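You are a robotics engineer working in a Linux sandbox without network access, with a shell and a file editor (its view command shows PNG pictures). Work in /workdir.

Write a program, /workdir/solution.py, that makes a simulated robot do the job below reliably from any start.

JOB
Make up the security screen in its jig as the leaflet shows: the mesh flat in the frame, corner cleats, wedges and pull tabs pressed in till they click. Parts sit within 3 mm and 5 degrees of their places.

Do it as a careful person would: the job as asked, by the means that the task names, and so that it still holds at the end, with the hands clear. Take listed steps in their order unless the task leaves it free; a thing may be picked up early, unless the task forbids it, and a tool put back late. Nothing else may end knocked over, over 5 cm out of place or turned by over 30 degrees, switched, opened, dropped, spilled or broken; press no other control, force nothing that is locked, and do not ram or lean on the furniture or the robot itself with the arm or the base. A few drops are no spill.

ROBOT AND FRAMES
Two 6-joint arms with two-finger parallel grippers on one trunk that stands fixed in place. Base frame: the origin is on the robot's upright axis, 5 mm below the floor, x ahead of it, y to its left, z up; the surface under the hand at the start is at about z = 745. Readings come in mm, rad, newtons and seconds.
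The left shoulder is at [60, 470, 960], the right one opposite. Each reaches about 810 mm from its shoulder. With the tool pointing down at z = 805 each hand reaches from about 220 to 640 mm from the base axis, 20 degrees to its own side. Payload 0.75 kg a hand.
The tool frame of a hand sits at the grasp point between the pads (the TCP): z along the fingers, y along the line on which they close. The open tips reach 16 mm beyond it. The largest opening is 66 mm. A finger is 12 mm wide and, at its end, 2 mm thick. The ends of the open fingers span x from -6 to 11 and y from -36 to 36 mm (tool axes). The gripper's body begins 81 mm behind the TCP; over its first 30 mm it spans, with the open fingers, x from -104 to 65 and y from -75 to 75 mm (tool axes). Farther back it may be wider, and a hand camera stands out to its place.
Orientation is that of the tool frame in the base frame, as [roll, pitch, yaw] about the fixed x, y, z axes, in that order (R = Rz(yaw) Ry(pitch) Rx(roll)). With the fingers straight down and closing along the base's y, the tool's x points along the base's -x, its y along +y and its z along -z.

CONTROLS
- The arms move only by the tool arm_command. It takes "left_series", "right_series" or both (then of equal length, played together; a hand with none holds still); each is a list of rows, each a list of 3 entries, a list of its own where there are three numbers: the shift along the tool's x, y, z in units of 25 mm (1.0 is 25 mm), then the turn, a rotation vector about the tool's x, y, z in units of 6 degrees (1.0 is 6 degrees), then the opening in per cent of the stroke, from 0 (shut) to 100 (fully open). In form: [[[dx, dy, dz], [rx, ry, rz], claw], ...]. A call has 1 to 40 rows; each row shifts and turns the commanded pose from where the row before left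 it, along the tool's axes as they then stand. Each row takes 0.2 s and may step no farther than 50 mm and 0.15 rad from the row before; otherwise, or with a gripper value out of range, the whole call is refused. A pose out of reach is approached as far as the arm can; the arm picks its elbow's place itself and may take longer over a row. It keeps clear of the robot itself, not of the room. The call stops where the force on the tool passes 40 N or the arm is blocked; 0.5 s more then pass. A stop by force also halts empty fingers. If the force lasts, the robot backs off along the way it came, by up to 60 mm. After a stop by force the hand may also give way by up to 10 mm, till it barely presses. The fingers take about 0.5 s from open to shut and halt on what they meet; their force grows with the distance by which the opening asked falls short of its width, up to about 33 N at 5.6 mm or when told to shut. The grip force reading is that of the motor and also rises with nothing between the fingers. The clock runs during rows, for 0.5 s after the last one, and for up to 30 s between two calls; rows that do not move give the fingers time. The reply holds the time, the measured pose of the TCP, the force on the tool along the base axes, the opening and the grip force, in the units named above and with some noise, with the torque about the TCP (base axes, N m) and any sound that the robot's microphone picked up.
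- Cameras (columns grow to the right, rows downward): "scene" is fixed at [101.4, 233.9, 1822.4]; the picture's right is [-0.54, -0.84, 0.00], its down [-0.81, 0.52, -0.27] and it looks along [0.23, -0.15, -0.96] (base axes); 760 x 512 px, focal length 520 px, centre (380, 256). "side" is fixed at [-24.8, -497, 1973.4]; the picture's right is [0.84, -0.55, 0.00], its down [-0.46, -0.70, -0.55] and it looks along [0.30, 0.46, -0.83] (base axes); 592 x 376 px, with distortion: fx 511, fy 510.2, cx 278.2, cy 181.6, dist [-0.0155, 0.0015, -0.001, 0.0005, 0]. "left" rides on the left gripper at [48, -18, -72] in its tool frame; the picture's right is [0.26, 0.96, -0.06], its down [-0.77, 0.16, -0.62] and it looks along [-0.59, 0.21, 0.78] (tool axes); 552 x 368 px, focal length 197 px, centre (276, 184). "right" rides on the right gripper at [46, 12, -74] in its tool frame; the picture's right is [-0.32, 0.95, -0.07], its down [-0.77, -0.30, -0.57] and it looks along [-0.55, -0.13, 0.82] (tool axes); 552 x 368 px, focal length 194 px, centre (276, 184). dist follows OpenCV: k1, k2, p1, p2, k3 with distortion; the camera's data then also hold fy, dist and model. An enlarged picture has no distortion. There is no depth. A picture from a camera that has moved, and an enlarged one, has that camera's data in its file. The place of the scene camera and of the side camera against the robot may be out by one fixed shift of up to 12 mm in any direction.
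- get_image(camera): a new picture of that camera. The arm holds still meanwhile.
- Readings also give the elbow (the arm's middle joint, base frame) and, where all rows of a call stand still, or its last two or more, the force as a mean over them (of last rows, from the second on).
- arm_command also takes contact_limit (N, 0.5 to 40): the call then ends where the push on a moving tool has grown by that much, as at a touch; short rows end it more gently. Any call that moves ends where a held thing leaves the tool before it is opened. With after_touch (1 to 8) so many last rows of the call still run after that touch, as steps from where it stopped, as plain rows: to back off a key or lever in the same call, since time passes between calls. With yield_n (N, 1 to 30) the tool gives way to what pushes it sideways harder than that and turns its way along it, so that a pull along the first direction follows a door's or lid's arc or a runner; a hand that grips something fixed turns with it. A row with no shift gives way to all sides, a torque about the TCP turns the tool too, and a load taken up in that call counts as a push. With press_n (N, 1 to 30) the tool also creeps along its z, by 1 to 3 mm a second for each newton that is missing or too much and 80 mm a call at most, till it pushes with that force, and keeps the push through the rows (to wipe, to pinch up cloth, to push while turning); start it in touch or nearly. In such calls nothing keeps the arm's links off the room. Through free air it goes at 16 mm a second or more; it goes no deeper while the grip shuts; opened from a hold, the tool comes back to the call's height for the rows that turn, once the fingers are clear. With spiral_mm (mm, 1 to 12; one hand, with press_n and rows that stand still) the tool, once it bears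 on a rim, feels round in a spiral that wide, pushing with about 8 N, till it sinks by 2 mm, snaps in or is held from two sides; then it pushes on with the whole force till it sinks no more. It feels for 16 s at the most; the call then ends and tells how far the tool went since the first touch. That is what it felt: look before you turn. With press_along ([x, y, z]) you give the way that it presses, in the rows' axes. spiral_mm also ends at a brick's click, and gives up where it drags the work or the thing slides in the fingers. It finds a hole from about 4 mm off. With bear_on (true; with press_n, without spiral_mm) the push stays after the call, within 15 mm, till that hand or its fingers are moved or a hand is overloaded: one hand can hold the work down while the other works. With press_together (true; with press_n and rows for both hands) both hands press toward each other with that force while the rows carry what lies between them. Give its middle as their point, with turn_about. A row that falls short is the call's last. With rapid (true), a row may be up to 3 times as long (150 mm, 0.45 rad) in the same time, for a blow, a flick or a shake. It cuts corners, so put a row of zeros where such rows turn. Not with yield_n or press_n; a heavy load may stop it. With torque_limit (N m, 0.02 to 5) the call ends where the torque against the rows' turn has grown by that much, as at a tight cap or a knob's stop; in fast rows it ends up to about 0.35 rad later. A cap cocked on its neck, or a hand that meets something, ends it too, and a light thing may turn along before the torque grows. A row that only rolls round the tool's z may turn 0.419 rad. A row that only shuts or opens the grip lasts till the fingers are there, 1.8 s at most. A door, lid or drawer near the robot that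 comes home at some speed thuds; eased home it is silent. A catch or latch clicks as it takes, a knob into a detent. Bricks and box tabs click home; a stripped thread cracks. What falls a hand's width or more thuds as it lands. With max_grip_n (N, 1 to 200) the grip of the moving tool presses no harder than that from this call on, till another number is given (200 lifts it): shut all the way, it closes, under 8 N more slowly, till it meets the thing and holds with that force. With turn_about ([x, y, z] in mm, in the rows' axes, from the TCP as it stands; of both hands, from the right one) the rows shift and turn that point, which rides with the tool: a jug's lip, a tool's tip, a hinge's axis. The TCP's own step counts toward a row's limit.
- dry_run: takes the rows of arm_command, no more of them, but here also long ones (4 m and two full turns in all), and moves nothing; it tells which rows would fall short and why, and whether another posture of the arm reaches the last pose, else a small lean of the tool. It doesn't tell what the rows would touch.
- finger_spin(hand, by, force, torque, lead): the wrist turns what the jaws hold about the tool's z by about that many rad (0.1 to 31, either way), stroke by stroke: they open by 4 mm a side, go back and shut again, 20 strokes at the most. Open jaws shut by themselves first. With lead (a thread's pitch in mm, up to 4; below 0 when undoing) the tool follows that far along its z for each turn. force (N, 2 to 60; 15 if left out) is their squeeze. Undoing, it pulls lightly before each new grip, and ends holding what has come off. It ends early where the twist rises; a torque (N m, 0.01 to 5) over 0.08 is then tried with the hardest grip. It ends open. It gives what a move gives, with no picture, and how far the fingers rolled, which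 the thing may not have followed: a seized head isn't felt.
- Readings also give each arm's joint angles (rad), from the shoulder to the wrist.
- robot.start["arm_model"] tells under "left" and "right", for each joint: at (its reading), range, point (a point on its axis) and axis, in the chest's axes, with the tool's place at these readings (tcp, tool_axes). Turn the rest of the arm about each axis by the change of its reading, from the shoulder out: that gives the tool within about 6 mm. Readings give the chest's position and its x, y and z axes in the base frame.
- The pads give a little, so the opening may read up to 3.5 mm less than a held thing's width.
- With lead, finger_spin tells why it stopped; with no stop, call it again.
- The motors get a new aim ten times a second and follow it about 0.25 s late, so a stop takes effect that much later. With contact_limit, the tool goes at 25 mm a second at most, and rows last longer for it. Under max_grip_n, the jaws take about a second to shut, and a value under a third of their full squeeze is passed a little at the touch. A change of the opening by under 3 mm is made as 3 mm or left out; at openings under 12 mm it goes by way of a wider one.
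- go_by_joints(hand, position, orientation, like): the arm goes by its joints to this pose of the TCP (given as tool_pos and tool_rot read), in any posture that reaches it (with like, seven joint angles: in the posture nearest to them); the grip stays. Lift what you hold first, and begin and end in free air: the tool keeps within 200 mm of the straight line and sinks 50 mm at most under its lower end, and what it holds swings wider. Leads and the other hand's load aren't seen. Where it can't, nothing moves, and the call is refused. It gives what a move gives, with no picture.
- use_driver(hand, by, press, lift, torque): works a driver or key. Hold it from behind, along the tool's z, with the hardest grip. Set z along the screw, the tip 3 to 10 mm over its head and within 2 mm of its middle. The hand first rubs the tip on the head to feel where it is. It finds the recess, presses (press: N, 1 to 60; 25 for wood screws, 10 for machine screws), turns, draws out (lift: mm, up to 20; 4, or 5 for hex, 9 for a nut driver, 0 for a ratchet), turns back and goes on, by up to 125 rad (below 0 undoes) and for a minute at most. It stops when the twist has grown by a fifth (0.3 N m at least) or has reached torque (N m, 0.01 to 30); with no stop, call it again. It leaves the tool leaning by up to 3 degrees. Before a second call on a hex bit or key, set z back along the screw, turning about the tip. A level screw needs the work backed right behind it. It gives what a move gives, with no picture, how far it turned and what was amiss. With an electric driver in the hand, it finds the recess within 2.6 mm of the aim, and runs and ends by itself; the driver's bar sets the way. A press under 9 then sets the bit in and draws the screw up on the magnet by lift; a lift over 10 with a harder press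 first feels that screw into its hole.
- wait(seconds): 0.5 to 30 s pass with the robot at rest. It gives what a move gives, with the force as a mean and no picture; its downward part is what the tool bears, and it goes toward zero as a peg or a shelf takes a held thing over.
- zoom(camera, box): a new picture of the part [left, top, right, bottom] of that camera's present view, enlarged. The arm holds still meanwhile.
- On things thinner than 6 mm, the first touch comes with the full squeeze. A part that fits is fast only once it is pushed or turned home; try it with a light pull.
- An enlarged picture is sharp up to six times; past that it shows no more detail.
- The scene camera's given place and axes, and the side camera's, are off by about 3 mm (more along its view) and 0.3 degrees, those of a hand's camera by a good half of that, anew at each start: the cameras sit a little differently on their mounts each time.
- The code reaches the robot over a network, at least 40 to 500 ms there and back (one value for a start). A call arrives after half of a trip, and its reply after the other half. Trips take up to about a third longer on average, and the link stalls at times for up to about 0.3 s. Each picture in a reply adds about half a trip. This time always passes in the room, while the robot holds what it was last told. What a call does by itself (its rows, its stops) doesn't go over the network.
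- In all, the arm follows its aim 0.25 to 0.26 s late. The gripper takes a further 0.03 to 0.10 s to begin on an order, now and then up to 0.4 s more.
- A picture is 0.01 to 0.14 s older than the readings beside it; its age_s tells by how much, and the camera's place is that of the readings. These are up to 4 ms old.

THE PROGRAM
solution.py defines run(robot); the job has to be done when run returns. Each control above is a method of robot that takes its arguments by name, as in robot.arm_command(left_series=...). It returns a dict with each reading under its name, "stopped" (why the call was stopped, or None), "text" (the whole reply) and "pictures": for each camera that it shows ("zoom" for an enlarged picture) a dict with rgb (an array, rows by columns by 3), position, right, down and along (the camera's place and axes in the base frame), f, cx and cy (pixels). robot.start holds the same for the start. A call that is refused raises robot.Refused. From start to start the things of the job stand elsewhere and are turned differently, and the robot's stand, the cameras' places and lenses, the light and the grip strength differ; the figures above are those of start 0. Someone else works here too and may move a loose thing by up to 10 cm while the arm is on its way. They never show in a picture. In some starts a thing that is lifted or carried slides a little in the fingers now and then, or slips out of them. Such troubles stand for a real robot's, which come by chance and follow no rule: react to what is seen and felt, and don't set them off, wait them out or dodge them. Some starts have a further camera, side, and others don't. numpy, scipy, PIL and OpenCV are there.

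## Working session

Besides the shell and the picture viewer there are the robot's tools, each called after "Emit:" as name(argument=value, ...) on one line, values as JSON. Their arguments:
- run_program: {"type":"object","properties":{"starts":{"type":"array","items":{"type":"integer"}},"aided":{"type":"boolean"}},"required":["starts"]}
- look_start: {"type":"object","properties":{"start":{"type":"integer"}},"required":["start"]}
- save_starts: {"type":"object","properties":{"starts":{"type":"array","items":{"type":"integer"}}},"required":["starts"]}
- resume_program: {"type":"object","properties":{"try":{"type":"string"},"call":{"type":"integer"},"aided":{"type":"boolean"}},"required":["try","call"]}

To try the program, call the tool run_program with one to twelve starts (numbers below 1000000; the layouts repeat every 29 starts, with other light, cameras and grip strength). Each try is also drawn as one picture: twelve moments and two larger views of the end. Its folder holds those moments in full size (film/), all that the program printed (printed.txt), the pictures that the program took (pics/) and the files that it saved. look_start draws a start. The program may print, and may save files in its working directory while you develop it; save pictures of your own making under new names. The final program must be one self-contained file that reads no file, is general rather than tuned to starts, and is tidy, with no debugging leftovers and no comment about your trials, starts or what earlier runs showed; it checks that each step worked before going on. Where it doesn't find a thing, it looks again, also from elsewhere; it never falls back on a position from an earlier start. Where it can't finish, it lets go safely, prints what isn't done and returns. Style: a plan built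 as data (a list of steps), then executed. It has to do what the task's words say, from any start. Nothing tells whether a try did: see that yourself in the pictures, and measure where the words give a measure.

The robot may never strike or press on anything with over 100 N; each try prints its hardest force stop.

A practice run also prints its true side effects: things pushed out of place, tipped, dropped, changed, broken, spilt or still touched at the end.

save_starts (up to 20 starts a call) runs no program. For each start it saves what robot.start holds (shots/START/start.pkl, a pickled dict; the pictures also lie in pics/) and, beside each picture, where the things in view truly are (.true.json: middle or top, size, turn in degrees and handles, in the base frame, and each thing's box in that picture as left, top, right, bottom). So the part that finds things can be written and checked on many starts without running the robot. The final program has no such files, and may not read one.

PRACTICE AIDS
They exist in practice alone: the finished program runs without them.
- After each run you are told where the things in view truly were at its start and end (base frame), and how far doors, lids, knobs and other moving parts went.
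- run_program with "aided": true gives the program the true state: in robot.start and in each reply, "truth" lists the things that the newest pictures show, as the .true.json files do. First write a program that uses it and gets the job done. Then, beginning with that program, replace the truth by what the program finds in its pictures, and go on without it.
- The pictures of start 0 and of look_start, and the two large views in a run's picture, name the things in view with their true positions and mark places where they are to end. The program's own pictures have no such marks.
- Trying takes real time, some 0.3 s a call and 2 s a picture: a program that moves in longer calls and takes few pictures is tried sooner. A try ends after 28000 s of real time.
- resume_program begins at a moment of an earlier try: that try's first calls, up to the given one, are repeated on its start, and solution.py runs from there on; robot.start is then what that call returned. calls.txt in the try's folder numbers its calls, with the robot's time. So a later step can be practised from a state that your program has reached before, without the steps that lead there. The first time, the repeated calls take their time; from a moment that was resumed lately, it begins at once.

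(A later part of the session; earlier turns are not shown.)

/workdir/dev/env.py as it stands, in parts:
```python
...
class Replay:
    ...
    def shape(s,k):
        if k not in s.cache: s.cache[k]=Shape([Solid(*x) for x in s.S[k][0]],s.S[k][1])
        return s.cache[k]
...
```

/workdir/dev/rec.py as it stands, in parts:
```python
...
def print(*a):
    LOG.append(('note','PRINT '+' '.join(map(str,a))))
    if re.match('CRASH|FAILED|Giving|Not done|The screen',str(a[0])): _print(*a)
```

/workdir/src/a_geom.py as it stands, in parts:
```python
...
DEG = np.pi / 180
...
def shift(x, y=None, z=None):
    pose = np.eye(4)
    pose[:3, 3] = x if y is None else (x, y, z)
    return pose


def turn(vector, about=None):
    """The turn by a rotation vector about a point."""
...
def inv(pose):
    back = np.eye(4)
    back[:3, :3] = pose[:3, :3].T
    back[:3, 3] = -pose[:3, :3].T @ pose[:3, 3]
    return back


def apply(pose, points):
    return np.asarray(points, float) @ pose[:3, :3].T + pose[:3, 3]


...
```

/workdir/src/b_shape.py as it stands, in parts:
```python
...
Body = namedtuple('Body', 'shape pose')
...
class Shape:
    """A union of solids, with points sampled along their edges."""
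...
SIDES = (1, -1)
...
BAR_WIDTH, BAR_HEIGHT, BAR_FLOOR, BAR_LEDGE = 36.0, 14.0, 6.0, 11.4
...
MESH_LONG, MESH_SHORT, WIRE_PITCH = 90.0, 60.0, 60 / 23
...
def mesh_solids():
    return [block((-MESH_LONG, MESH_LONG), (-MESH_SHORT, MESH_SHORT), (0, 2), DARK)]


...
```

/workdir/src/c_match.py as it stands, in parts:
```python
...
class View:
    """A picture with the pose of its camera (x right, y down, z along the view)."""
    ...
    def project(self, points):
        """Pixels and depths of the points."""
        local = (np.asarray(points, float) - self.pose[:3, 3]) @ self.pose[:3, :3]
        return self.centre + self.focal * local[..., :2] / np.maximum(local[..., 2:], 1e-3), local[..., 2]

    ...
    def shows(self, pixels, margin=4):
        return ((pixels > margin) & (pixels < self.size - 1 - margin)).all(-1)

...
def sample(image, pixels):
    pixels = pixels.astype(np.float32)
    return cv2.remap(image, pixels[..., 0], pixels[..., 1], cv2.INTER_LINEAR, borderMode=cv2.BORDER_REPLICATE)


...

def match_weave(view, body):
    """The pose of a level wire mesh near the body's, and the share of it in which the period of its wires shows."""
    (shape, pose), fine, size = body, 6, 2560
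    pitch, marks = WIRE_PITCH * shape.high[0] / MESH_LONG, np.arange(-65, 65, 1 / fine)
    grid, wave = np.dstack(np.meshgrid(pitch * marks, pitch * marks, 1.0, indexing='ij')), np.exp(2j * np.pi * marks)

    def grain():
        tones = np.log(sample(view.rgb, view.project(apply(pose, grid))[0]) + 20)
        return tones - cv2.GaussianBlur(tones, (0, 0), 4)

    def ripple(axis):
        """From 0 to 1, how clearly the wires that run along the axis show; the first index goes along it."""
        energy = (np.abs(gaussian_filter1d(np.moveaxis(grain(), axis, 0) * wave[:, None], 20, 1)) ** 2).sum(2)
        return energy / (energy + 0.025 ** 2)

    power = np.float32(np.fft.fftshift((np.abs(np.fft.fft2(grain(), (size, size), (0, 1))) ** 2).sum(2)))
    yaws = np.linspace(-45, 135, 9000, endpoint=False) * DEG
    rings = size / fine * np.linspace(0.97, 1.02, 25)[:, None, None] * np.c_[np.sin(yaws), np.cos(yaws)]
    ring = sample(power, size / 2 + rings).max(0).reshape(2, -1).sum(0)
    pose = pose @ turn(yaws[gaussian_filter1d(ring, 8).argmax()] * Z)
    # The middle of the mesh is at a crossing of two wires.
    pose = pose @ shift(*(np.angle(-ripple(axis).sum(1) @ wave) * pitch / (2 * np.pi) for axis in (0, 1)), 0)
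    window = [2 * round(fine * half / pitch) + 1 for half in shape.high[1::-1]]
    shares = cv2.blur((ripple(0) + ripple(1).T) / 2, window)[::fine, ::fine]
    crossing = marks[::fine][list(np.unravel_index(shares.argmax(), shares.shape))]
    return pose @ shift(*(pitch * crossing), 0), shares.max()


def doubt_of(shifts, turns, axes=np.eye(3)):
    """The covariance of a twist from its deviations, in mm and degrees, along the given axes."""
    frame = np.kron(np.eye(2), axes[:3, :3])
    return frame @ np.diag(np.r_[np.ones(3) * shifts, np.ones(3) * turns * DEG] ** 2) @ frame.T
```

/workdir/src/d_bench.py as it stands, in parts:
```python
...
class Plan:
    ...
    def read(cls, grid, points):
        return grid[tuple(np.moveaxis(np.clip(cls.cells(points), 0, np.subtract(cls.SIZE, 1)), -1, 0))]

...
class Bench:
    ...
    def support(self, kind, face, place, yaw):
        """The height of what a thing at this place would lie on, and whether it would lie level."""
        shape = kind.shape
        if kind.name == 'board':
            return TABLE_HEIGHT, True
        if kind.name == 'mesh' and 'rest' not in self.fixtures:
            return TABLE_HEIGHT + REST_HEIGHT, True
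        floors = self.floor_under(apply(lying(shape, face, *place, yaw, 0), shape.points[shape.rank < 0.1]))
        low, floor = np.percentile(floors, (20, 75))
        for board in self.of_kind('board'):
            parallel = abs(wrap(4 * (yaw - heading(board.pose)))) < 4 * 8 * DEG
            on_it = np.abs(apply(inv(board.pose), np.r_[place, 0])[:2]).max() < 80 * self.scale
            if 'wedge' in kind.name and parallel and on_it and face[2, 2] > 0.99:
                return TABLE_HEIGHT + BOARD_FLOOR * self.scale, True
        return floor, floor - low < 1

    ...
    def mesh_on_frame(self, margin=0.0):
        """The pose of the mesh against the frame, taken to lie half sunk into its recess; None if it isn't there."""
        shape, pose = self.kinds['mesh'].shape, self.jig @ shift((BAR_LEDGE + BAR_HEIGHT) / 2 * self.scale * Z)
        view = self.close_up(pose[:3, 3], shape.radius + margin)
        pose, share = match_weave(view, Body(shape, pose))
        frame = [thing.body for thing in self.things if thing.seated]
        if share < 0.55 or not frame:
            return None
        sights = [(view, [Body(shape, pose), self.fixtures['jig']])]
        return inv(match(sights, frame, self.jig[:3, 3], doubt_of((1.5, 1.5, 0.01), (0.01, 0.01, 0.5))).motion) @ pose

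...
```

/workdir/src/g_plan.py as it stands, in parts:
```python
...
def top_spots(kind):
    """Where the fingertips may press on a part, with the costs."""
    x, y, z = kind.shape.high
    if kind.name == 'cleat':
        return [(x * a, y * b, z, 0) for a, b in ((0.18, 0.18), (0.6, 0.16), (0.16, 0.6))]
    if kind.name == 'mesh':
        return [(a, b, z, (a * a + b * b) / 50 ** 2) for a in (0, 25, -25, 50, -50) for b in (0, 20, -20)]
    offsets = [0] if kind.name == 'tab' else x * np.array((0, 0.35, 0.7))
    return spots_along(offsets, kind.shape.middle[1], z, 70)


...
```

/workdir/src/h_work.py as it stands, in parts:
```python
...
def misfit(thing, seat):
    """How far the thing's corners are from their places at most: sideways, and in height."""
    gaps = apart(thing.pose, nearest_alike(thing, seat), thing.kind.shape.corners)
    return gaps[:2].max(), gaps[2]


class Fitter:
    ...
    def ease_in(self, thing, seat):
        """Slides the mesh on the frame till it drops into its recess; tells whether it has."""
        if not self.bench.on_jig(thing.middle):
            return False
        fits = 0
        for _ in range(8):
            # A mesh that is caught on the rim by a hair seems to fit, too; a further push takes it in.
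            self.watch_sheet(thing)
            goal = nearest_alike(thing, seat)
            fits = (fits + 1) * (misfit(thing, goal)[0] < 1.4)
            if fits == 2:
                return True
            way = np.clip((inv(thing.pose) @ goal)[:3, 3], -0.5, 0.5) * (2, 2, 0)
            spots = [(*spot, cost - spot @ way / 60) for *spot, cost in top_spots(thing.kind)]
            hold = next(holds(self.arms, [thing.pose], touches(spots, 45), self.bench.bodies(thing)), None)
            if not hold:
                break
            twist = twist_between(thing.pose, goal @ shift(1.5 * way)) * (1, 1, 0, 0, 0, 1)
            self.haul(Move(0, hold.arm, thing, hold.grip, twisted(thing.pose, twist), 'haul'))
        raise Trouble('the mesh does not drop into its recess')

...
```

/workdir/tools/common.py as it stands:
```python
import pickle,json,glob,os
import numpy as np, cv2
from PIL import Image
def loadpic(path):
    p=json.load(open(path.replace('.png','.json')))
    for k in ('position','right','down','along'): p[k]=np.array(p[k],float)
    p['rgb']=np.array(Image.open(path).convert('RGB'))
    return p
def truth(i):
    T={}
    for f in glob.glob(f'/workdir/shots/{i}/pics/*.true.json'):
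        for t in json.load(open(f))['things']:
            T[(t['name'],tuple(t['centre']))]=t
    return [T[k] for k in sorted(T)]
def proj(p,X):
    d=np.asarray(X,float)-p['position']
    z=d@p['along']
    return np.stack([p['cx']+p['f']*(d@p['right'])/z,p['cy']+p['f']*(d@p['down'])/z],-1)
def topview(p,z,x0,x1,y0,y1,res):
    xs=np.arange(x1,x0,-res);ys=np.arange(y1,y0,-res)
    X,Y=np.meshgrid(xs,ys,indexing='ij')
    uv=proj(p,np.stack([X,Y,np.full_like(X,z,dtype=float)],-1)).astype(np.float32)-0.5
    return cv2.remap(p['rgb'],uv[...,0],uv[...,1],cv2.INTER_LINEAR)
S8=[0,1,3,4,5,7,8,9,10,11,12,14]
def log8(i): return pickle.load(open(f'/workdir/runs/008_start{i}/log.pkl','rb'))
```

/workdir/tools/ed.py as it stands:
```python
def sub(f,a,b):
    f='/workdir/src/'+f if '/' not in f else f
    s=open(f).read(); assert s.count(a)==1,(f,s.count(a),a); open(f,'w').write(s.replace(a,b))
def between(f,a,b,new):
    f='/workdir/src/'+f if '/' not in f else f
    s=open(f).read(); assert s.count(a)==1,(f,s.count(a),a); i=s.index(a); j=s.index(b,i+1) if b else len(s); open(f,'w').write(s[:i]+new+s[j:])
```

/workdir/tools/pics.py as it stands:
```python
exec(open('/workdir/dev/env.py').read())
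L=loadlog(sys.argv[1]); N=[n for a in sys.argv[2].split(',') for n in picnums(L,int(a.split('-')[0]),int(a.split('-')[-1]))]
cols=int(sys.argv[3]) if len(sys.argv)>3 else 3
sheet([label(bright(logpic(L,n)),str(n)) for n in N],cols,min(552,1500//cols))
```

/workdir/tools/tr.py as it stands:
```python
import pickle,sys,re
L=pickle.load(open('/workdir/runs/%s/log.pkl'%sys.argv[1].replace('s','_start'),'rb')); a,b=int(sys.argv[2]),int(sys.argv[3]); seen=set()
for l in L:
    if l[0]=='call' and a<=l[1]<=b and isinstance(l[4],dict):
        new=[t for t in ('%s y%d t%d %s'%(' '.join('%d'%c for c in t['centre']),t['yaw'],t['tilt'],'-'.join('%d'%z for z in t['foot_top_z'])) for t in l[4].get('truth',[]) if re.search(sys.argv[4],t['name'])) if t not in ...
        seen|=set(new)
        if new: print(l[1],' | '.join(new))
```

```bash
cd /workdir && cat tools/ed.py && python3 - <<'E'
s=open('/workdir/src/c_match.py').read()
a,b=s.index('def match_weave'),s.index('def doubt_of')
new='''def match_weave(view, body):
    """The pose of a level wire mesh near the body's, and the share of it in which the period of its wires shows."""
    (shape, pose), fine, size = body, 6, 2560
    pitch, marks = WIRE_PITCH * shape.high[0] / MESH_LONG, np.arange(-65, 65, 1 / fine)
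    grid, wave = np.dstack(np.meshgrid(pitch * marks, pitch * marks, 1.0, indexing='ij')), np.exp(2j * np.pi * marks)

    def grain():
        tones = np.log(sample(view.rgb, view.project(apply(pose, grid))[0]) + 20)
        return tones - cv2.GaussianBlur(tones, (0, 0), 4)

    def ripple(axis, across=20):
        """From 0 to 1, how clearly the wires that run along the axis show; the first index goes along it."""
        energy = (np.abs(gaussian_filter1d(np.moveaxis(grain(), axis, 0) * wave[:, None], across, 1)) ** 2).sum(2)
        return energy / (energy + THR ** 2)

    def likeliest(field, halves):
        """The best mean of the field over a rectangle about a crossing of two wires, and that crossing."""
        means = cv2.blur(field, [2 * round(fine * half / pitch) + 1 for half in halves[::-1]])[::fine, ::fine]
        return means

    power = np.float32(np.fft.fftshift((np.abs(np.fft.fft2(grain(), (size, size), (0, 1))) ** 2).sum(2)))
    yaws = np.linspace(-45, 135, 9000, endpoint=False) * DEG
    rings = size / fine * np.linspace(0.97, 1.02, 25)[:, None, None] * np.c_[np.sin(yaws), np.cos(yaws)]
    ring = sample(power, size / 2 + rings).max(0).reshape(2, -1).sum(0)
    pose = pose @ turn(yaws[gaussian_filter1d(ring, 8).argmax()] * Z)
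    # The middle of the mesh is at a crossing of two wires.
    pose = pose @ shift(*(np.angle(-ripple(axis).sum(1) @ wave) * pitch / (2 * np.pi) for axis in (0, 1)), 0)
    return pose,pitch,grain()
'''
open('/tmp/mw.py','w').write(new)
E
cat > /tmp/t.py <<'E'
exec(open('/workdir/dev/env.py').read()); THR=.025
exec(open('/tmp/mw.py').read())
R=[]
for r,n,p,jig,s,d in pickle.load(open('/tmp/weave.pkl','rb')):
    if r=='019_start10': continue
    v=View({**p,'rgb':cv2.imdecode(p['rgb'],1)}); pose=jig@shift((BAR_LEDGE+BAR_HEIGHT)/2*s*Z)
    q,pitch,g=match_weave(v,Body(Shape(mesh_solids(),s),pose))
    R.append((r,g.astype('f2'),(inv(q)@pose@np.r_[d[:2],0,1])[:2]/pitch))
pickle.dump(R,open('/tmp/grain.pkl','wb'))
E
python3 /tmp/t.py; cat > /tmp/t2.py <<'E'
exec(open('/workdir/dev/env.py').read())
R=pickle.load(open('/tmp/grain.pkl','rb')); marks=np.arange(-65,65,1/6); wave=np.exp(2j*np.pi*marks)
for sig,thr in itertools.product((6,10,14),(.015,.025,.04)):
    M=[]
    for r,g,true in R:
        row=[]
        for axis,half in ((0,34.5),(1,23)):
            k=np.exp(-.5*((marks-true[1-axis])/(sig*(1 if axis else .67)))**2); k/=k.sum()
            e=(np.abs(np.einsum('ijc,j->ic',np.moveaxis(g.astype('f4'),axis,0),wave*k))**2).sum(1); e=e/(e+thr**2)
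            c=np.round(true[axis])+np.arange(-3,4); v=np.array([e[np.abs(marks-x)<=half].sum() for x in c])/6
            row.append(v[3]-np.delete(v,3).max())
        M.append(row)
    M=np.array(M); print(sig,thr,np.sort(M[:,0])[:7],np.sort(M[:,1])[:9],[R[i][0][-3:] for i in np.argsort(M[:,1])[:5]],np.median(M,0))
E
python3 /tmp/t2.py
```

```text
def sub(f,a,b):
    f='/workdir/src/'+f if '/' not in f else f
    s=open(f).read(); assert s.count(a)==1,(f,s.count(a),a); open(f,'w').write(s.replace(a,b))
def between(f,a,b,new):
    f='/workdir/src/'+f if '/' not in f else f
    s=open(f).read(); assert s.count(a)==1,(f,s.count(a),a); i=s.index(a); j=s.index(b,i+1) if b else len(s); open(f,'w').write(s[:i]+new+s[j:])
6 0.015 [-0.08 -0.07  0.08  0.1   0.15  0.17  0.2 ] [-0.85 -0.57 -0.12  0.04  0.15  0.17  0.22  0.24  0.34] ['rt2', 'rt4', 't10', 'rt4', 'rt4'] [0.52 0.58]
6 0.025 [-0.05 -0.01  0.07  0.15  0.17  0.17  0.18] [-0.89 -0.71 -0.1  -0.04  0.2   0.2   0.23  0.25  0.3 ] ['rt2', 'rt4', 't10', 'rt4', 'rt4'] [0.53 0.61]
6 0.04 [-0.02  0.06  0.06  0.06  0.13  0.18  0.19] [-0.87 -0.76 -0.11 -0.05  0.14  0.17  0.17  0.24  0.24] ['rt2', 'rt4', 'rt4', 't10', 'rt4'] [0.43 0.52]
10 0.015 [-0.08  0.07  0.09  0.09  0.2   0.3   0.32] [-0.9  -0.61 -0.15  0.07  0.25  0.28  0.37  0.39  0.42] ['rt2', 'rt4', 't10', 'rt4', 'rt4'] [0.57 0.61]
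10 0.025 [-0.05  0.08  0.15  0.19  0.19  0.27  0.3 ] [-0.91 -0.73 -0.1   0.03  0.2   0.31  0.38  0.38  0.39] ['rt2', 'rt4', 't10', 'rt4', 'rt4'] [0.54 0.61]
10 0.04 [-0.    0.05  0.06  0.18  0.22  0.24  0.27] [-0.86 -0.77 -0.03  0.    0.16  0.25  0.26  0.26  0.26] ['rt2', 'rt4', 't10', 'rt4', 'rt4'] [0.45 0.52]
14 0.015 [-0.04  0.06  0.16  0.18  0.2   0.33  0.34] [-0.89 -0.65 -0.09  0.14  0.29  0.34  0.37  0.4   0.42] ['rt2', 'rt4', 't10', 'rt4', 'rt4'] [0.57 0.62]
14 0.025 [-0.02  0.08  0.2   0.23  0.24  0.25  0.29] [-0.88 -0.74 -0.04  0.16  0.21  0.33  0.37  0.38  0.39] ['rt2', 'rt4', 't10', 'rt4', 'rt4'] [0.53 0.63]
14 0.04 [0.03 0.06 0.06 0.17 0.25 0.26 0.26] [-0.8  -0.76  0.01  0.16  0.16  0.23  0.24  0.25  0.26] ['rt2', 'rt4', 't10', 'rt4', 'rt4'] [0.44 0.53]
```

```bash
cd /workdir && python3 - <<'E'
exec(open('tools/ed.py').read())
between('c_match.py','def match_weave','def doubt_of','''def match_weave(view, body):
    """The pose of a level wire mesh near the body's, and the share of it in which the period of its wires shows."""
    (shape, pose), fine, size = body, 6, 2560
    pitch, marks = WIRE_PITCH * shape.high[0] / MESH_LONG, np.arange(-65, 65, 1 / fine)
    grid, wave = np.dstack(np.meshgrid(pitch * marks, pitch * marks, 1.0, indexing='ij')), np.exp(2j * np.pi * marks)
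    halves, crossings = shape.high[:2] / pitch, marks[::fine]

    def grain():
        tones = np.log(sample(view.rgb, view.project(apply(pose, grid))[0]) + 20)
        return tones - cv2.GaussianBlur(tones, (0, 0), 4)

    def ripple(axis, middles=marks, breadth=3.3):
        """From 0 to 1, how clearly the wires that run along the axis show: along it, in strips with these middles."""
        strips = np.exp(-0.5 * ((marks - np.c_[middles]) / breadth) ** 2) / (2.5 * breadth * fine)
        energy = (np.abs(np.tensordot(grain(), strips * wave, (1 - axis, 1))) ** 2).sum(1)
        return energy / (energy + 0.022 ** 2)

    power = np.float32(np.fft.fftshift((np.abs(np.fft.fft2(grain(), (size, size), (0, 1))) ** 2).sum(2)))
    yaws = np.linspace(-45, 135, 9000, endpoint=False) * DEG
    rings = size / fine * np.linspace(0.97, 1.02, 25)[:, None, None] * np.c_[np.sin(yaws), np.cos(yaws)]
    ring = sample(power, size / 2 + rings).max(0).reshape(2, -1).sum(0)
    pose = pose @ turn(yaws[gaussian_filter1d(ring, 8).argmax()] * Z)
    # The middle of the mesh is at a crossing of two wires; the ends of the wires tell at which.
    pose = pose @ shift(*(np.angle(-ripple(axis).sum(1) @ wave) * pitch / (2 * np.pi) for axis in (0, 1)), 0)
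    woven, window = np.minimum(ripple(0), ripple(1).T), [2 * round(fine * half) + 1 for half in halves]
    shares = np.array([cv2.blur(woven, window[::-way])[::fine, ::fine] for way in SIDES])
    crosswise, *crossing = np.unravel_index(shares.argmax(), shares.shape)
    pose, near = pose @ shift(*(pitch * crossings[crossing]), 0) @ turn(crosswise * np.pi / 2 * Z), np.arange(-2, 3)
    ends = [(np.abs(marks - np.c_[near]) < halves[axis]) @ ripple(axis, [0], 0.4 * halves[1 - axis]) for axis in (0, 1)]
    return pose @ shift(*(pitch * near[sums.argmax()] for sums in ends), 0), shares.max()


''')
sub('d_bench.py','if share < 0.55 or not frame','if share < 0.33 or not frame')
sub('d_bench.py','''        if kind.name == 'mesh' and 'rest' not in self.fixtures:
''','''        if kind.name == 'mesh':
''')
sub('h_work.py','''            fits = (fits + 1) * (misfit(thing, goal)[0] < 1.4)
            if fits == 2:
''','''            aside = misfit(thing, goal)[0]
            fits = fits + 1 if aside < 1.4 else (fits + 0.35) * (aside < 1.4 + WIRE_PITCH)
            if fits >= 2:
''')
sub('h_work.py','''a further push takes it in.
''','''a further push takes it in.
            # One that stays a single wire out however it is pushed has had its wires miscounted.
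''')
E
time python3 dev/t_weave.py; python3 tools/tr.py 022s11 0 400 'mesh sheet|rest' ; python3 tools/tr.py 022s13 0 350 'mesh sheet|rest'; python3 tools/show.py 022_start13 342 352 n | cut -c1-150
```

```text
019s0 0.1,-0.5 -0.1,-0.5 0.3,0.3 0.4,0.5
019s10 5.4,26.6! -0.1,-0.0 0.2,-4.2! 0.1,-5.0! -0.1,0.9 -0.7,-4.8! -0.7,0.7 -0.6,0.6 -0.1,-4.7!
019s12 -0.4,1.3 -0.1,0.6 0.5,0.1 -0.3,0.4
019s13 -0.7,1.3 0.4,0.6 0.5,0.2 -0.1,-0.5 0.2,-0.1
019s3 0.5,-0.3 0.4,-0.2
019s5 0.5,0.6 0.3,0.6 0.3,0.5
019s8 0.1,-0.1 -0.1,-0.2 -0.3,0.2
022s0 -0.0,0.4 0.1,-0.1 0.3,0.2
022s10 -0.4,1.1 0.1,-0.4 0.3,-0.3
022s12 -0.4,1.2 -0.3,0.3 0.4,0.1
022s2 -0.9,1.4 -0.4,0.5 -0.0,0.0
022s4 2.2,1.2! 0.3,-0.5 -0.1,0.3 -0.2,0.1 0.0,-0.4 0.4,-0.3 -0.5,-0.3 -0.4,-0.2 -0.1,-0.1
022s5 0.7,-0.9 -0.1,-0.1 0.1,0.3
022s6 0.0,0.8 -0.4,0.9 0.1,-0.4 0.6,-0.3
022s7 -0.1,1.3 -0.2,0.4 0.2,0.5
022s8 0.5,0.4 0.0,0.3
1 583 -217 764 y78 t0 763-765
36 586 -215 749 y-102 t0 735-763
1 601 -312 768 y-70 t0 767-769
171 599 -309 755 y-81 t0 743-767
342    seat left cost 0.0 at [25.9  8.   9.9] z [0. 0.] off [-0.1  0.2 -0.3  0.5 -0.4 -0.1] click True
342 STEP 8 mesh
344    survey m1.4[ 599 -307  769]
347    inspect [-328.4  -80.4    0.5    0.2   -0.1   16.2]
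352 arm_command stopped in row 3 (right hand): the held thing left the tool; the commanded pose is now the measured one ['stopped in row 3 (right hand
352   ! spread the right arm was stopped in row 3 (right hand): the held thing left the tool
352 PRINT mesh: the right arm was stopped in row 3 (right hand): the held thing left the tool
real	1m11.111s
user	1m7.168s
sys	0m4.965s
```

```bash
cd /workdir && python3 tools/show.py 022_start13 347 407 nc | grep -v "PRINT\|park\|free_hands\| ! " | cut -c1-150 | head -42; python3 tools/tr.py 022s13 345 400 'mesh sheet'
```

```text
347    inspect [-328.4  -80.4    0.5    0.2   -0.1   16.2]
348 arrive.follow.send r 14 586.5 [611.8, -424.8, 774.6] F [-10.8, 2.0, 2.6] w 43.8
350 glide.follow.send r 6 588.4 [612.4, -397.4, 771.6] F [6.8, -1.8, -3.2] w 43.8
351 spread.grip.send r 2 589.5 [612.9, -396.7, 772.1] F [12.6, -1.7, -4.8] w 27.8
352 arm_command stopped in row 3 (right hand): the held thing left the tool; the commanded pose is now the measured one ['stopped in row 3 (right hand
352 sweep.follow.send r 3 591.2 [611.8, -399.4, 784.4] F [1.0, 0.9, -0.3] w 22.7
354 glide.follow.send r 4 593.6 [609.0, -420.2, 800.7] F [-0.5, -0.3, -4.1] w 34.9
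359    survey m1.4[ 610 -307  743]
361 arrive.follow.send r 28 608.8 [630.6, -304.7, 802.6] F [2.0, 0.2, 2.6] w 65.9
362    inspect [-332.6  -94.   -19.1   -0.4    2.6   15. ]
363 arrive.follow.send r 16 612.8 [642.5, -429.4, 769.7] F [-16.4, -2.6, 11.7] w 43.5
364 arrive.follow.send r 4 614.2 [646.0, -429.4, 769.7] F [-11.5, -3.5, 13.7] w 43.2
365 arrive.follow.send r 4 615.5 [645.2, -430.0, 769.4] F [-17.9, -4.2, 18.8] w 43.2
367 arrive.follow.send r 4 617.7 [646.5, -430.1, 769.5] F [-19.0, -4.8, 21.5] w 43.2
369 arrive.follow.send r 4 619.9 [645.1, -428.9, 769.2] F [-26.7, -6.1, 25.9] w 42.9
371 arm_command stopped in row 4 (right hand): the force on the tool passed its limit at 40 N (the readings are from after the stop); the commanded po
371 arrive.follow.send r 4 622.4 [646.7, -429.5, 770.1] F [-1.2, 1.1, 1.3] w 43.5
373 glide.follow.send r 4 625.0 [641.9, -448.1, 798.3] F [10.5, -2.0, -3.4] w 55.4
378    survey m1.4[ 610 -307  743]
380 arrive.follow.send r 27 640.3 [631.4, -292.8, 789.5] F [1.0, -0.7, 2.7] w 65.9
381    inspect [-333.   -94.1  -17.8    0.4    0.9   14.4]
382 arrive.follow.send r 17 644.5 [645.2, -430.4, 769.5] F [-21.2, -4.6, 20.1] w 43.2
383 arrive.follow.send r 4 645.9 [646.3, -431.7, 769.0] F [-25.6, -5.6, 25.4] w 42.9
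385 arrive.follow.send r 4 648.2 [646.6, -432.5, 769.5] F [-15.4, -5.1, 21.6] w 42.9
387 arrive.follow.send r 4 650.4 [645.7, -432.5, 769.2] F [-24.7, -6.9, 26.1] w 42.9
389 arm_command stopped in row 4 (right hand): the force on the tool passed its limit at 40 N (the readings are from after the stop); the commanded po
389 arrive.follow.send r 4 652.8 [645.4, -431.6, 770.3] F [-3.9, 1.5, 1.3] w 43.8
391 glide.follow.send r 4 655.3 [640.6, -449.1, 799.9] F [11.4, -2.5, -3.1] w 55.7
396    survey m1.4[ 610 -307  743]
398 arrive.follow.send r 27 670.8 [635.0, -294.4, 791.9] F [2.4, 1.2, 1.8] w 65.9
399    inspect [-332.1  -92.9  -19.6    0.4    0.8   14.5]
400 arrive.follow.send r 16 674.8 [625.2, -435.2, 768.5] F [-21.1, -3.7, 23.5] w 42.2
401 arm_command stopped in row 4 (right hand): the force on the tool passed its limit at 40 N (the readings are from after the stop); the commanded po
401 arrive.follow.send r 4 676.5 [626.4, -435.3, 769.6] F [-5.5, 0.5, 2.5] w 43.5
403 glide.follow.send r 4 679.4 [622.9, -450.5, 796.3] F [-1.2, 0.5, -3.2] w 55.7
405 glide.follow.send r 4 682.0 [622.3, -469.5, 822.8] F [-0.6, 0.5, -3.4] w 65.9
345 601 -312 768 y-70 t0 767-769
352 600 -310 771 y-71 t3 765-777
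353 600 -310 768 y-71 t0 767-769
354 600 -310 768 y-72 t0 767-769
```

```bash
cd /workdir && python3 tools/show.py 022_start1 116 300 n | cut -c1-140 | grep -v "press 6.0 False"| head -50;  python3 tools/tr.py 022s1 110 220 'frame bar' | tail -22 | cut -c1-150
```

```text
116    review True [ 0.3 -0.5  0.4 -0.1  0.   0.1] TRUE d[-2  0 -1] tilt 0 vs 0
116    seat left cost 0.0 at [ 0.  17.   2.9] z [-10.   0.] off [ 0.3 -0.5  0.4 -0.1  0.   0.1] click False
116 STEP 3 right short bar
119    survey sb1.7[564 285 749]
129    watch_load TRUE d[-2 -1 -1] tilt 1 vs 1
129    pick w 33.2 in hand [ 1.   0.1  1.2 -0.6 -0.1  0. ]
131    watch_load TRUE d[-2 -1 -1] tilt 1 vs 1
133    watch_load TRUE d[-2  0 -1] tilt 0 vs 0
134    lower [-0.3  0.3 -0.1  0.2 -0.1  0.1]
136    relay left cost 3.5 at [ 0.  17.   3.7] z [-20.   0.] to [459.7  -5.2 773.2]
157    watch_load TRUE d[-2  0 -1] tilt 2 vs 1
157    pick w 33.2 in hand [-0.3  0.1 -3.5 -0.5  0.3 -0.1]
160    watch_load TRUE d[-2 -1 -1] tilt 1 vs 0
165    watch_load TRUE d[-3 -1 -1] tilt 1 vs 0
172    watch_load TRUE d[-2 -2 -1] tilt 1 vs 0
175    lower [ 2.1  1.   4.2  0.2 -0.5 -0. ]
178    watch_load TRUE d[-3 -1 -1] tilt 5 vs 4
181    watch_load TRUE d[-2 -1 -1] tilt 2 vs 1
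183    watch_load TRUE d[-2  0 -1] tilt 2 vs 0
186    lower [ 1.1  2.5  3.7 -0.1 -0.8  0.3]
189    watch_load TRUE d[-2 -1  0] tilt 4 vs 4
192    watch_load TRUE d[-2 -1 -1] tilt 1 vs 0
197    watch_load TRUE d[-2 -1  0] tilt 1 vs 0
199    watch_load TRUE d[-2 -1 -1] tilt 1 vs 0
202    lower [ 0.4  3.8  4.1  0.5 -0.3  0.2]
205    watch_load TRUE d[-1  0  0] tilt 3 vs 3
208    watch_load TRUE d[-2 -1 -1] tilt 1 vs 0
215    watch_load TRUE d[-2 -1  0] tilt 0 vs 0
221    watch_load TRUE d[-2  0 -1] tilt 0 vs 0
224    lower [ 1.1  2.4  4.3  0.3 -0.6  0.1]
227    watch_load TRUE d[-2 -1  0] tilt 3 vs 3
230    watch_load TRUE d[-2 -1  0] tilt 0 vs 0
234    watch_load TRUE d[-2 -1 -1] tilt 0 vs 0
237    lower [ 1.1  3.   4.7  0.5 -0.6 -0.1]
240    watch_load TRUE d[-2 -1  0] tilt 3 vs 3
241   ! seat the short bar does not go in
241 PRINT right short bar: the short bar does not go in
244    watch_load TRUE d[-3 -1 -1] tilt 3 vs 2
246    watch_load TRUE d[-2 -1 -1] tilt 0 vs 0
247    lower [-1.   0.  -0.  -0.2 -0.1  0.1]
267    survey sb1.5[ 385 -154  749]
277    watch_load TRUE d[-3  0 -1] tilt 1 vs 1
277    pick w 33.2 in hand [-1.6  0.1  1.3  0.2  0.8  0.2]
279    watch_load TRUE d[-2 -1 -1] tilt 1 vs 0
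287    watch_load TRUE d[-2  0 -1] tilt 1 vs 0
295    watch_load TRUE d[-2  0 -1] tilt 1 vs 0
298    lower [ 0.5  3.   4.7  0.6 -0.7  0.2]
195 534 -92 778 y5 t1 771-785
196 535 -91 779 y5 t1 772-786
197 534 -91 778 y5 t1 771-785
198 534 -92 778 y5 t1 771-784
199 534 -91 777 y5 t1 770-784
200 534 -88 764 y5 t4 752-776
202 534 -88 764 y5 t3 752-775
203 535 -88 764 y5 t3 752-775
204 535 -87 764 y5 t3 752-775
206 532 -89 773 y5 t3 762-784
207 534 -92 797 y5 t1 790-805
209 535 -89 779 y5 t1 771-786
210 536 -89 778 y5 t0 771-785
211 534 -90 779 y5 t0 772-786
212 534 -90 777 y5 t0 771-784
214 534 -90 778 y5 t0 771-785
215 534 -90 777 y5 t0 770-784
216 537 -91 778 y5 t0 771-785
217 535 -89 779 y5 t0 772-786
218 535 -89 778 y5 t0 771-785
219 536 -91 777 y5 t0 770-784
220 535 -90 778 y5 t0 771-785
```

```bash
cd /workdir && python3 tools/tr.py 022s1 50 240 'long frame bar' | tail -12 | cut -c1-150; python3 tools/show.py 022_start1 172 206 v | cut -c1-150 | grep glide; python3 tools/pics.py 022_start1 172,178,189,205 2
```

```text
55 593 14 759 y95 t0 752-766
68 671 283 748 y-92 t0 741-755
69 666 286 772 y-92 t1 764-779
71 457 4 791 y-85 t0 784-798
73 456 2 773 y-85 t0 765-780
74 458 2 773 y-85 t0 765-780
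75 457 2 772 y-85 t0 765-779
76 458 2 771 y-85 t0 764-778
78 458 3 759 y-85 t1 752-766
82 458 3 759 y-85 t0 752-766
173 594 15 759 y95 t0 752-766
190 457 3 759 y-85 t0 752-766
173 glide [ -0.   -0.  -18.2] err [ 0.9  1.4  4.5  0.2 -0.4  0.2]
179 glide [ 0.  0. 15.] err [-2.6 -0.  -6.6 -0.5  0.6  0.1]
184 glide [ -0.   -0.  -18.8] err [ 0.1  1.7  4.1  0.2 -0.2  0.2]
190 glide [ 0.  0. 15.] err [-2.6 -0.6 -4.8 -0.5  0.6  0. ]
200 glide [ -0.   -0.  -17.8] err [-0.4  2.7  4.3  0.1 -0.   0.1]
206 glide [ 0.  0. 15.] err [-2.3 -1.2 -5.1 -0.5  0.6  0.2]
```

View /tmp/a.png

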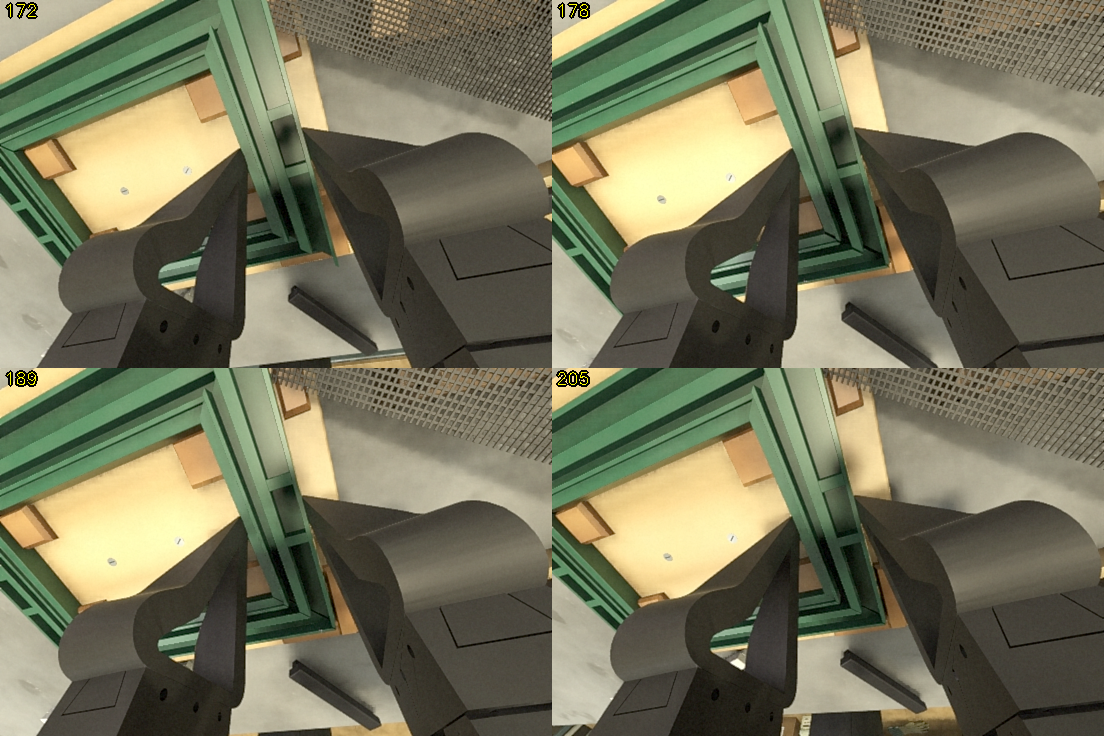

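```bash
cd /workdir && python3 tools/show.py 022_start6 94 175 nc | grep -v "PRINT\|park\|watch_load" | cut -c1-170 | awk 'NR<=6 || /stopped|lower|seat|pick|survey|glide|reach/' | head -40; cat > tools/knocks.py <<'E'
import pickle,sys,glob,re
for r in sorted(glob.glob('/workdir/runs/%s_start*'%sys.argv[1]),key=lambda s:int(s.split('start')[-1])):
    out=[]; step=''
    for l in pickle.load(open(r+'/log.pkl','rb')):
        if l[0]=='note' and l[1].startswith('STEP'): step=l[1].split()[1]
        if l[0]=='call' and isinstance(l[4],dict) and l[4].get('stopped') and 'left the tool' not in l[4]['stopped']:
            w=[x for x in l[5] if x not in('new','send','follow','call')]; w=[x for i,x in enumerate(w) if i==0 or x!=w[i-1]]
            out.append('%s@%d %s %s'%(step,l[1],'.'.join(w[-3:]),(re.findall(r'at (\d+) N',l[4]['stopped']) or [l[4]['stopped'][28:60]])[0]))
    print(r.split('start')[-1]+':',' | '.join(out)[:int(sys.argv[2]) if len(sys.argv)>2 else 500])
E
python3 tools/knocks.py 022
```

```text
94    review True [ 0.7  0.2 -0.1  0.2 -0.1  0. ] TRUE d[1 6 0] tilt 0 vs 0
94    seat left cost 0.7 at [ 0.  19.4  4.9] z [35.  0.] off [ 0.7  0.2 -0.1  0.2 -0.1  0. ] click False
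94 STEP 2 left short bar
98    survey sb1.2[402 335 750] sb1.4[446 345 750]
100 arrive.follow.send l 31 186.1 [458.7, 361.5, 804.0] F [0.2, -0.1, 1.5] w 49.5
102 arrive.follow.send l 4 188.4 [453.9, 362.4, 780.5] F [0.8, -1.6, 2.2] w 49.5
104 glide.follow.send l 4 190.4 [451.8, 363.8, 762.2] F [1.1, -0.5, 1.8] w 49.5
105 arm_command stopped in row 1 (left hand): the force on the tool passed its limit at 40 N (the readings are from after the stop); the commanded pose is now the measure
105 pick.grip.send l 2 191.3 [451.8, 363.8, 762.1] F [-0.5, -0.2, 4.3] w 41.1
105   ! pick the left arm was stopped in row 1 (left hand): the force on the tool passed its limit at 40 N (the readings are from after the stop)
105   ! seat the left arm was stopped in row 1 (left hand): the force on the tool passed its limit at 40 N (the readings are from after the stop)
107 glide.follow.send l 4 194.1 [453.0, 364.3, 792.9] F [-0.9, -0.6, -3.8] w 53.1
112    survey sb1.3[404 335 750] sb1.5[447 345 750]
119 glide.follow.send l 4 216.3 [454.4, 371.6, 761.2] F [0.3, -0.1, 3.6] w 50.4
120 pick.grip.send l 2 222.2 [454.2, 371.5, 761.5] F [0.1, 0.2, 5.3] w 41.4
121 glide.follow.send l 4 223.7 [452.4, 372.3, 793.3] F [-0.4, -1.1, -5.4] w 41.1
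122    pick w 41.1 in hand [-0.3 -1.4  0.4  2.1 -0.5 -0. ]
138 glide.follow.send l 4 257.8 [482.7, 186.3, 788.9] F [-5.8, 4.6, 19.9] w 41.1
139 lower.sink.send l 1 258.7 [483.4, 186.1, 788.8] F [-9.3, 7.4, 22.5] w 41.1
140 lower.sink.send l 1 259.6 [484.2, 185.4, 788.7] F [-9.0, 6.2, 23.9] w 41.1
140    lower [-7.4  4.1 17.9  1.5  1.9  0.5]
144 glide.follow.send l 3 264.0 [483.4, 186.0, 798.3] F [-0.1, -0.3, -5.3] w 41.1
149 glide.follow.send l 4 270.8 [481.8, 187.2, 789.2] F [-6.9, 4.9, 19.9] w 41.1
150 lower.sink.send l 1 271.7 [483.2, 186.7, 789.2] F [-7.5, 5.2, 23.1] w 41.1
151 lower.sink.send l 1 272.6 [483.6, 186.1, 789.1] F [-8.6, 5.4, 24.3] w 41.1
151    lower [-8.4  5.  18.6  1.4  2.2  0.2]
155 glide.follow.send l 3 277.1 [482.8, 187.0, 798.6] F [0.0, 0.0, -5.8] w 41.1
161 glide.follow.send l 4 285.4 [479.9, 188.3, 789.3] F [-9.3, 6.9, 21.6] w 41.1
162 lower.sink.send l 1 286.2 [480.8, 187.9, 789.3] F [-8.4, 6.5, 22.5] w 41.1
163 lower.sink.send l 1 287.1 [481.5, 187.3, 789.4] F [-10.7, 7.1, 24.0] w 41.1
163    lower [-7.1  5.3 19.   1.4  2.4 -0. ]
167 glide.follow.send l 3 291.6 [481.4, 187.8, 801.0] F [3.3, -3.1, -5.6] w 41.1
174 glide.follow.send l 4 301.6 [480.5, 186.1, 789.4] F [-7.2, 5.8, 20.8] w 41.1
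175 lower.sink.send l 1 302.5 [482.0, 185.5, 789.1] F [-5.5, 4.4, 21.9] w 41.1
0: 4@209 seat.insert.press 40 | 4@250 advance.press_home.press 43 | 4@264 advance.press_home.press 42 | 4@277 advance.press_home.press 43 | 4@321 advance.press_home.press 42 | 4@362 advance.press_home.press 43 | 4@376 advance.press_home.press 41 | 4@415 advance.press_home.press 42 | 4@428 advance.press_home.press 43 | 4@472 advance.press_home.press 40 | 4@487 advance.press_home.press 44 | 4@532 advance.press_home.press 45 | 5@613 advance.press_home.press 47 | 5@640 advance.press_home.press 43 | 5@8
1: 3@376 bring.settle.arrive 43
2: 9@498 seat.insert.press 44 | 11@778 bring.settle.arrive 48 | 11@792 set_down.lower.sink 40 | 11@952 insert.lower.sink 40 | 11@1002 seat.insert.press 40 | 11@1079 bring.settle.arrive 48 | 11@1087 bring.settle.arrive 40 | 11@1108 carry_out2.free_hands.grip 40
4: 
5: 11@788 bring.settle.arrive 42 | 11@852 bring.settle.arrive 43 | 11@1070 seat.insert.press 40 | 11@1101 touch.settle.arrive 43
6: 2@105 seat.pick.grip 40 | 6@591 seat.insert.press 40 | 7@641 advance.press_home.press 42 | 10@913 seat.insert.press 43 | 13@1224 relay.pick.grip 40
7: 5@419 advance.press_home.press 40 | 9@574 pick.settle.arrive 46
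8: 3@182 bring.settle.arrive 41 | 3@188 bring.settle.arrive 54 | 3@191 carry_out.free_hands.sink 40 | 7@478 advance.press_home.press 40 | 9@574 seat.insert.press 46
10: 4@280 seat.insert.press 42 | 6@375 advance.press_home.press 43 | 7@416 seat.insert.press 40 | 9@572 pick.sink.glide 41 | 9@586 bring.settle.arrive 41 | 9@720 seat.pick.grip 47 | 10@814 seat.insert.press 45
11: 7@376 advance.press_home.press 44 | 8@401 spread.settle.arrive 40 | 8@411 spread.settle.arrive 40 | 8@421 spread.settle.arrive 40 | 8@430 spread.travel.arrive 43
12: 9@604 advance.press_home.press 45 | 10@747 advance.press_home.press 40 | 10@763 advance.press_home.press 40
13: 5@241 seat.insert.press 41 | 8@371 spread.settle.arrive 40 | 8@389 spread.settle.arrive 40 | 8@401 spread.settle.arrive 40
```

```bash
cd /workdir && python3 tools/tr.py 022s6 0 145 'short frame bar' | cut -c1-150; python3 tools/pics.py 022_start6 103,118,122,143 2
```

```text
1 440 340 749 y99 t0 741-756 | 495 377 749 y102 t0 741-756
75 404 342 749 y76 t0 741-756 | 447 351 749 y75 t0 741-756
105 405 342 750 y75 t5 741-760 | 448 351 751 y75 t5 741-760
106 405 342 749 y75 t0 741-756 | 448 351 749 y75 t0 741-756
120 407 341 749 y75 t2 741-758 | 450 350 750 y75 t2 741-758
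121 405 342 782 y74 t3 773-791 | 448 351 782 y74 t3 773-790
122 405 342 782 y74 t3 774-791 | 447 351 782 y74 t3 774-791
123 529 197 827 y-151 t6 811-843 | 492 222 828 y-151 t6 812-844
124 517 155 795 y-176 t1 786-803 | 494 193 796 y-176 t1 788-805
125 517 156 794 y-176 t1 786-802 | 494 193 796 y-176 t1 787-805
126 518 152 778 y-175 t2 769-786 | 495 189 779 y-175 t2 771-788
127 520 154 778 y-175 t2 769-786 | 497 191 779 y-175 t2 771-788
128 520 153 779 y-175 t2 770-788 | 497 191 780 y-175 t2 772-789
129 519 154 779 y-175 t2 770-788 | 496 191 781 y-175 t2 772-789
130 519 153 779 y-175 t2 771-788 | 496 190 781 y-175 t2 772-789
131 520 152 780 y-175 t2 771-789 | 497 189 781 y-175 t2 773-790
132 521 154 780 y-175 t3 771-789 | 498 191 781 y-175 t2 772-789
133 520 155 778 y-175 t2 769-787 | 497 192 780 y-175 t2 771-788
134 521 153 779 y-175 t2 770-788 | 497 191 781 y-175 t2 772-789
135 520 152 779 y-176 t2 770-787 | 497 190 780 y-176 t2 772-789
136 497 190 780 y-175 t2 772-789
138 526 150 778 y-175 t3 769-787 | 503 188 779 y-175 t3 770-788
139 527 150 778 y-175 t4 769-787 | 504 187 779 y-175 t4 770-788
140 527 149 778 y-175 t4 769-787
141 529 148 778 y-175 t4 769-787 | 506 186 779 y-175 t4 769-788
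144 527 150 788 y-175 t4 778-797 | 504 187 789 y-175 t4 779-798
145 518 154 797 y-175 t2 789-806 | 495 192 800 y-175 t2 791-808
```

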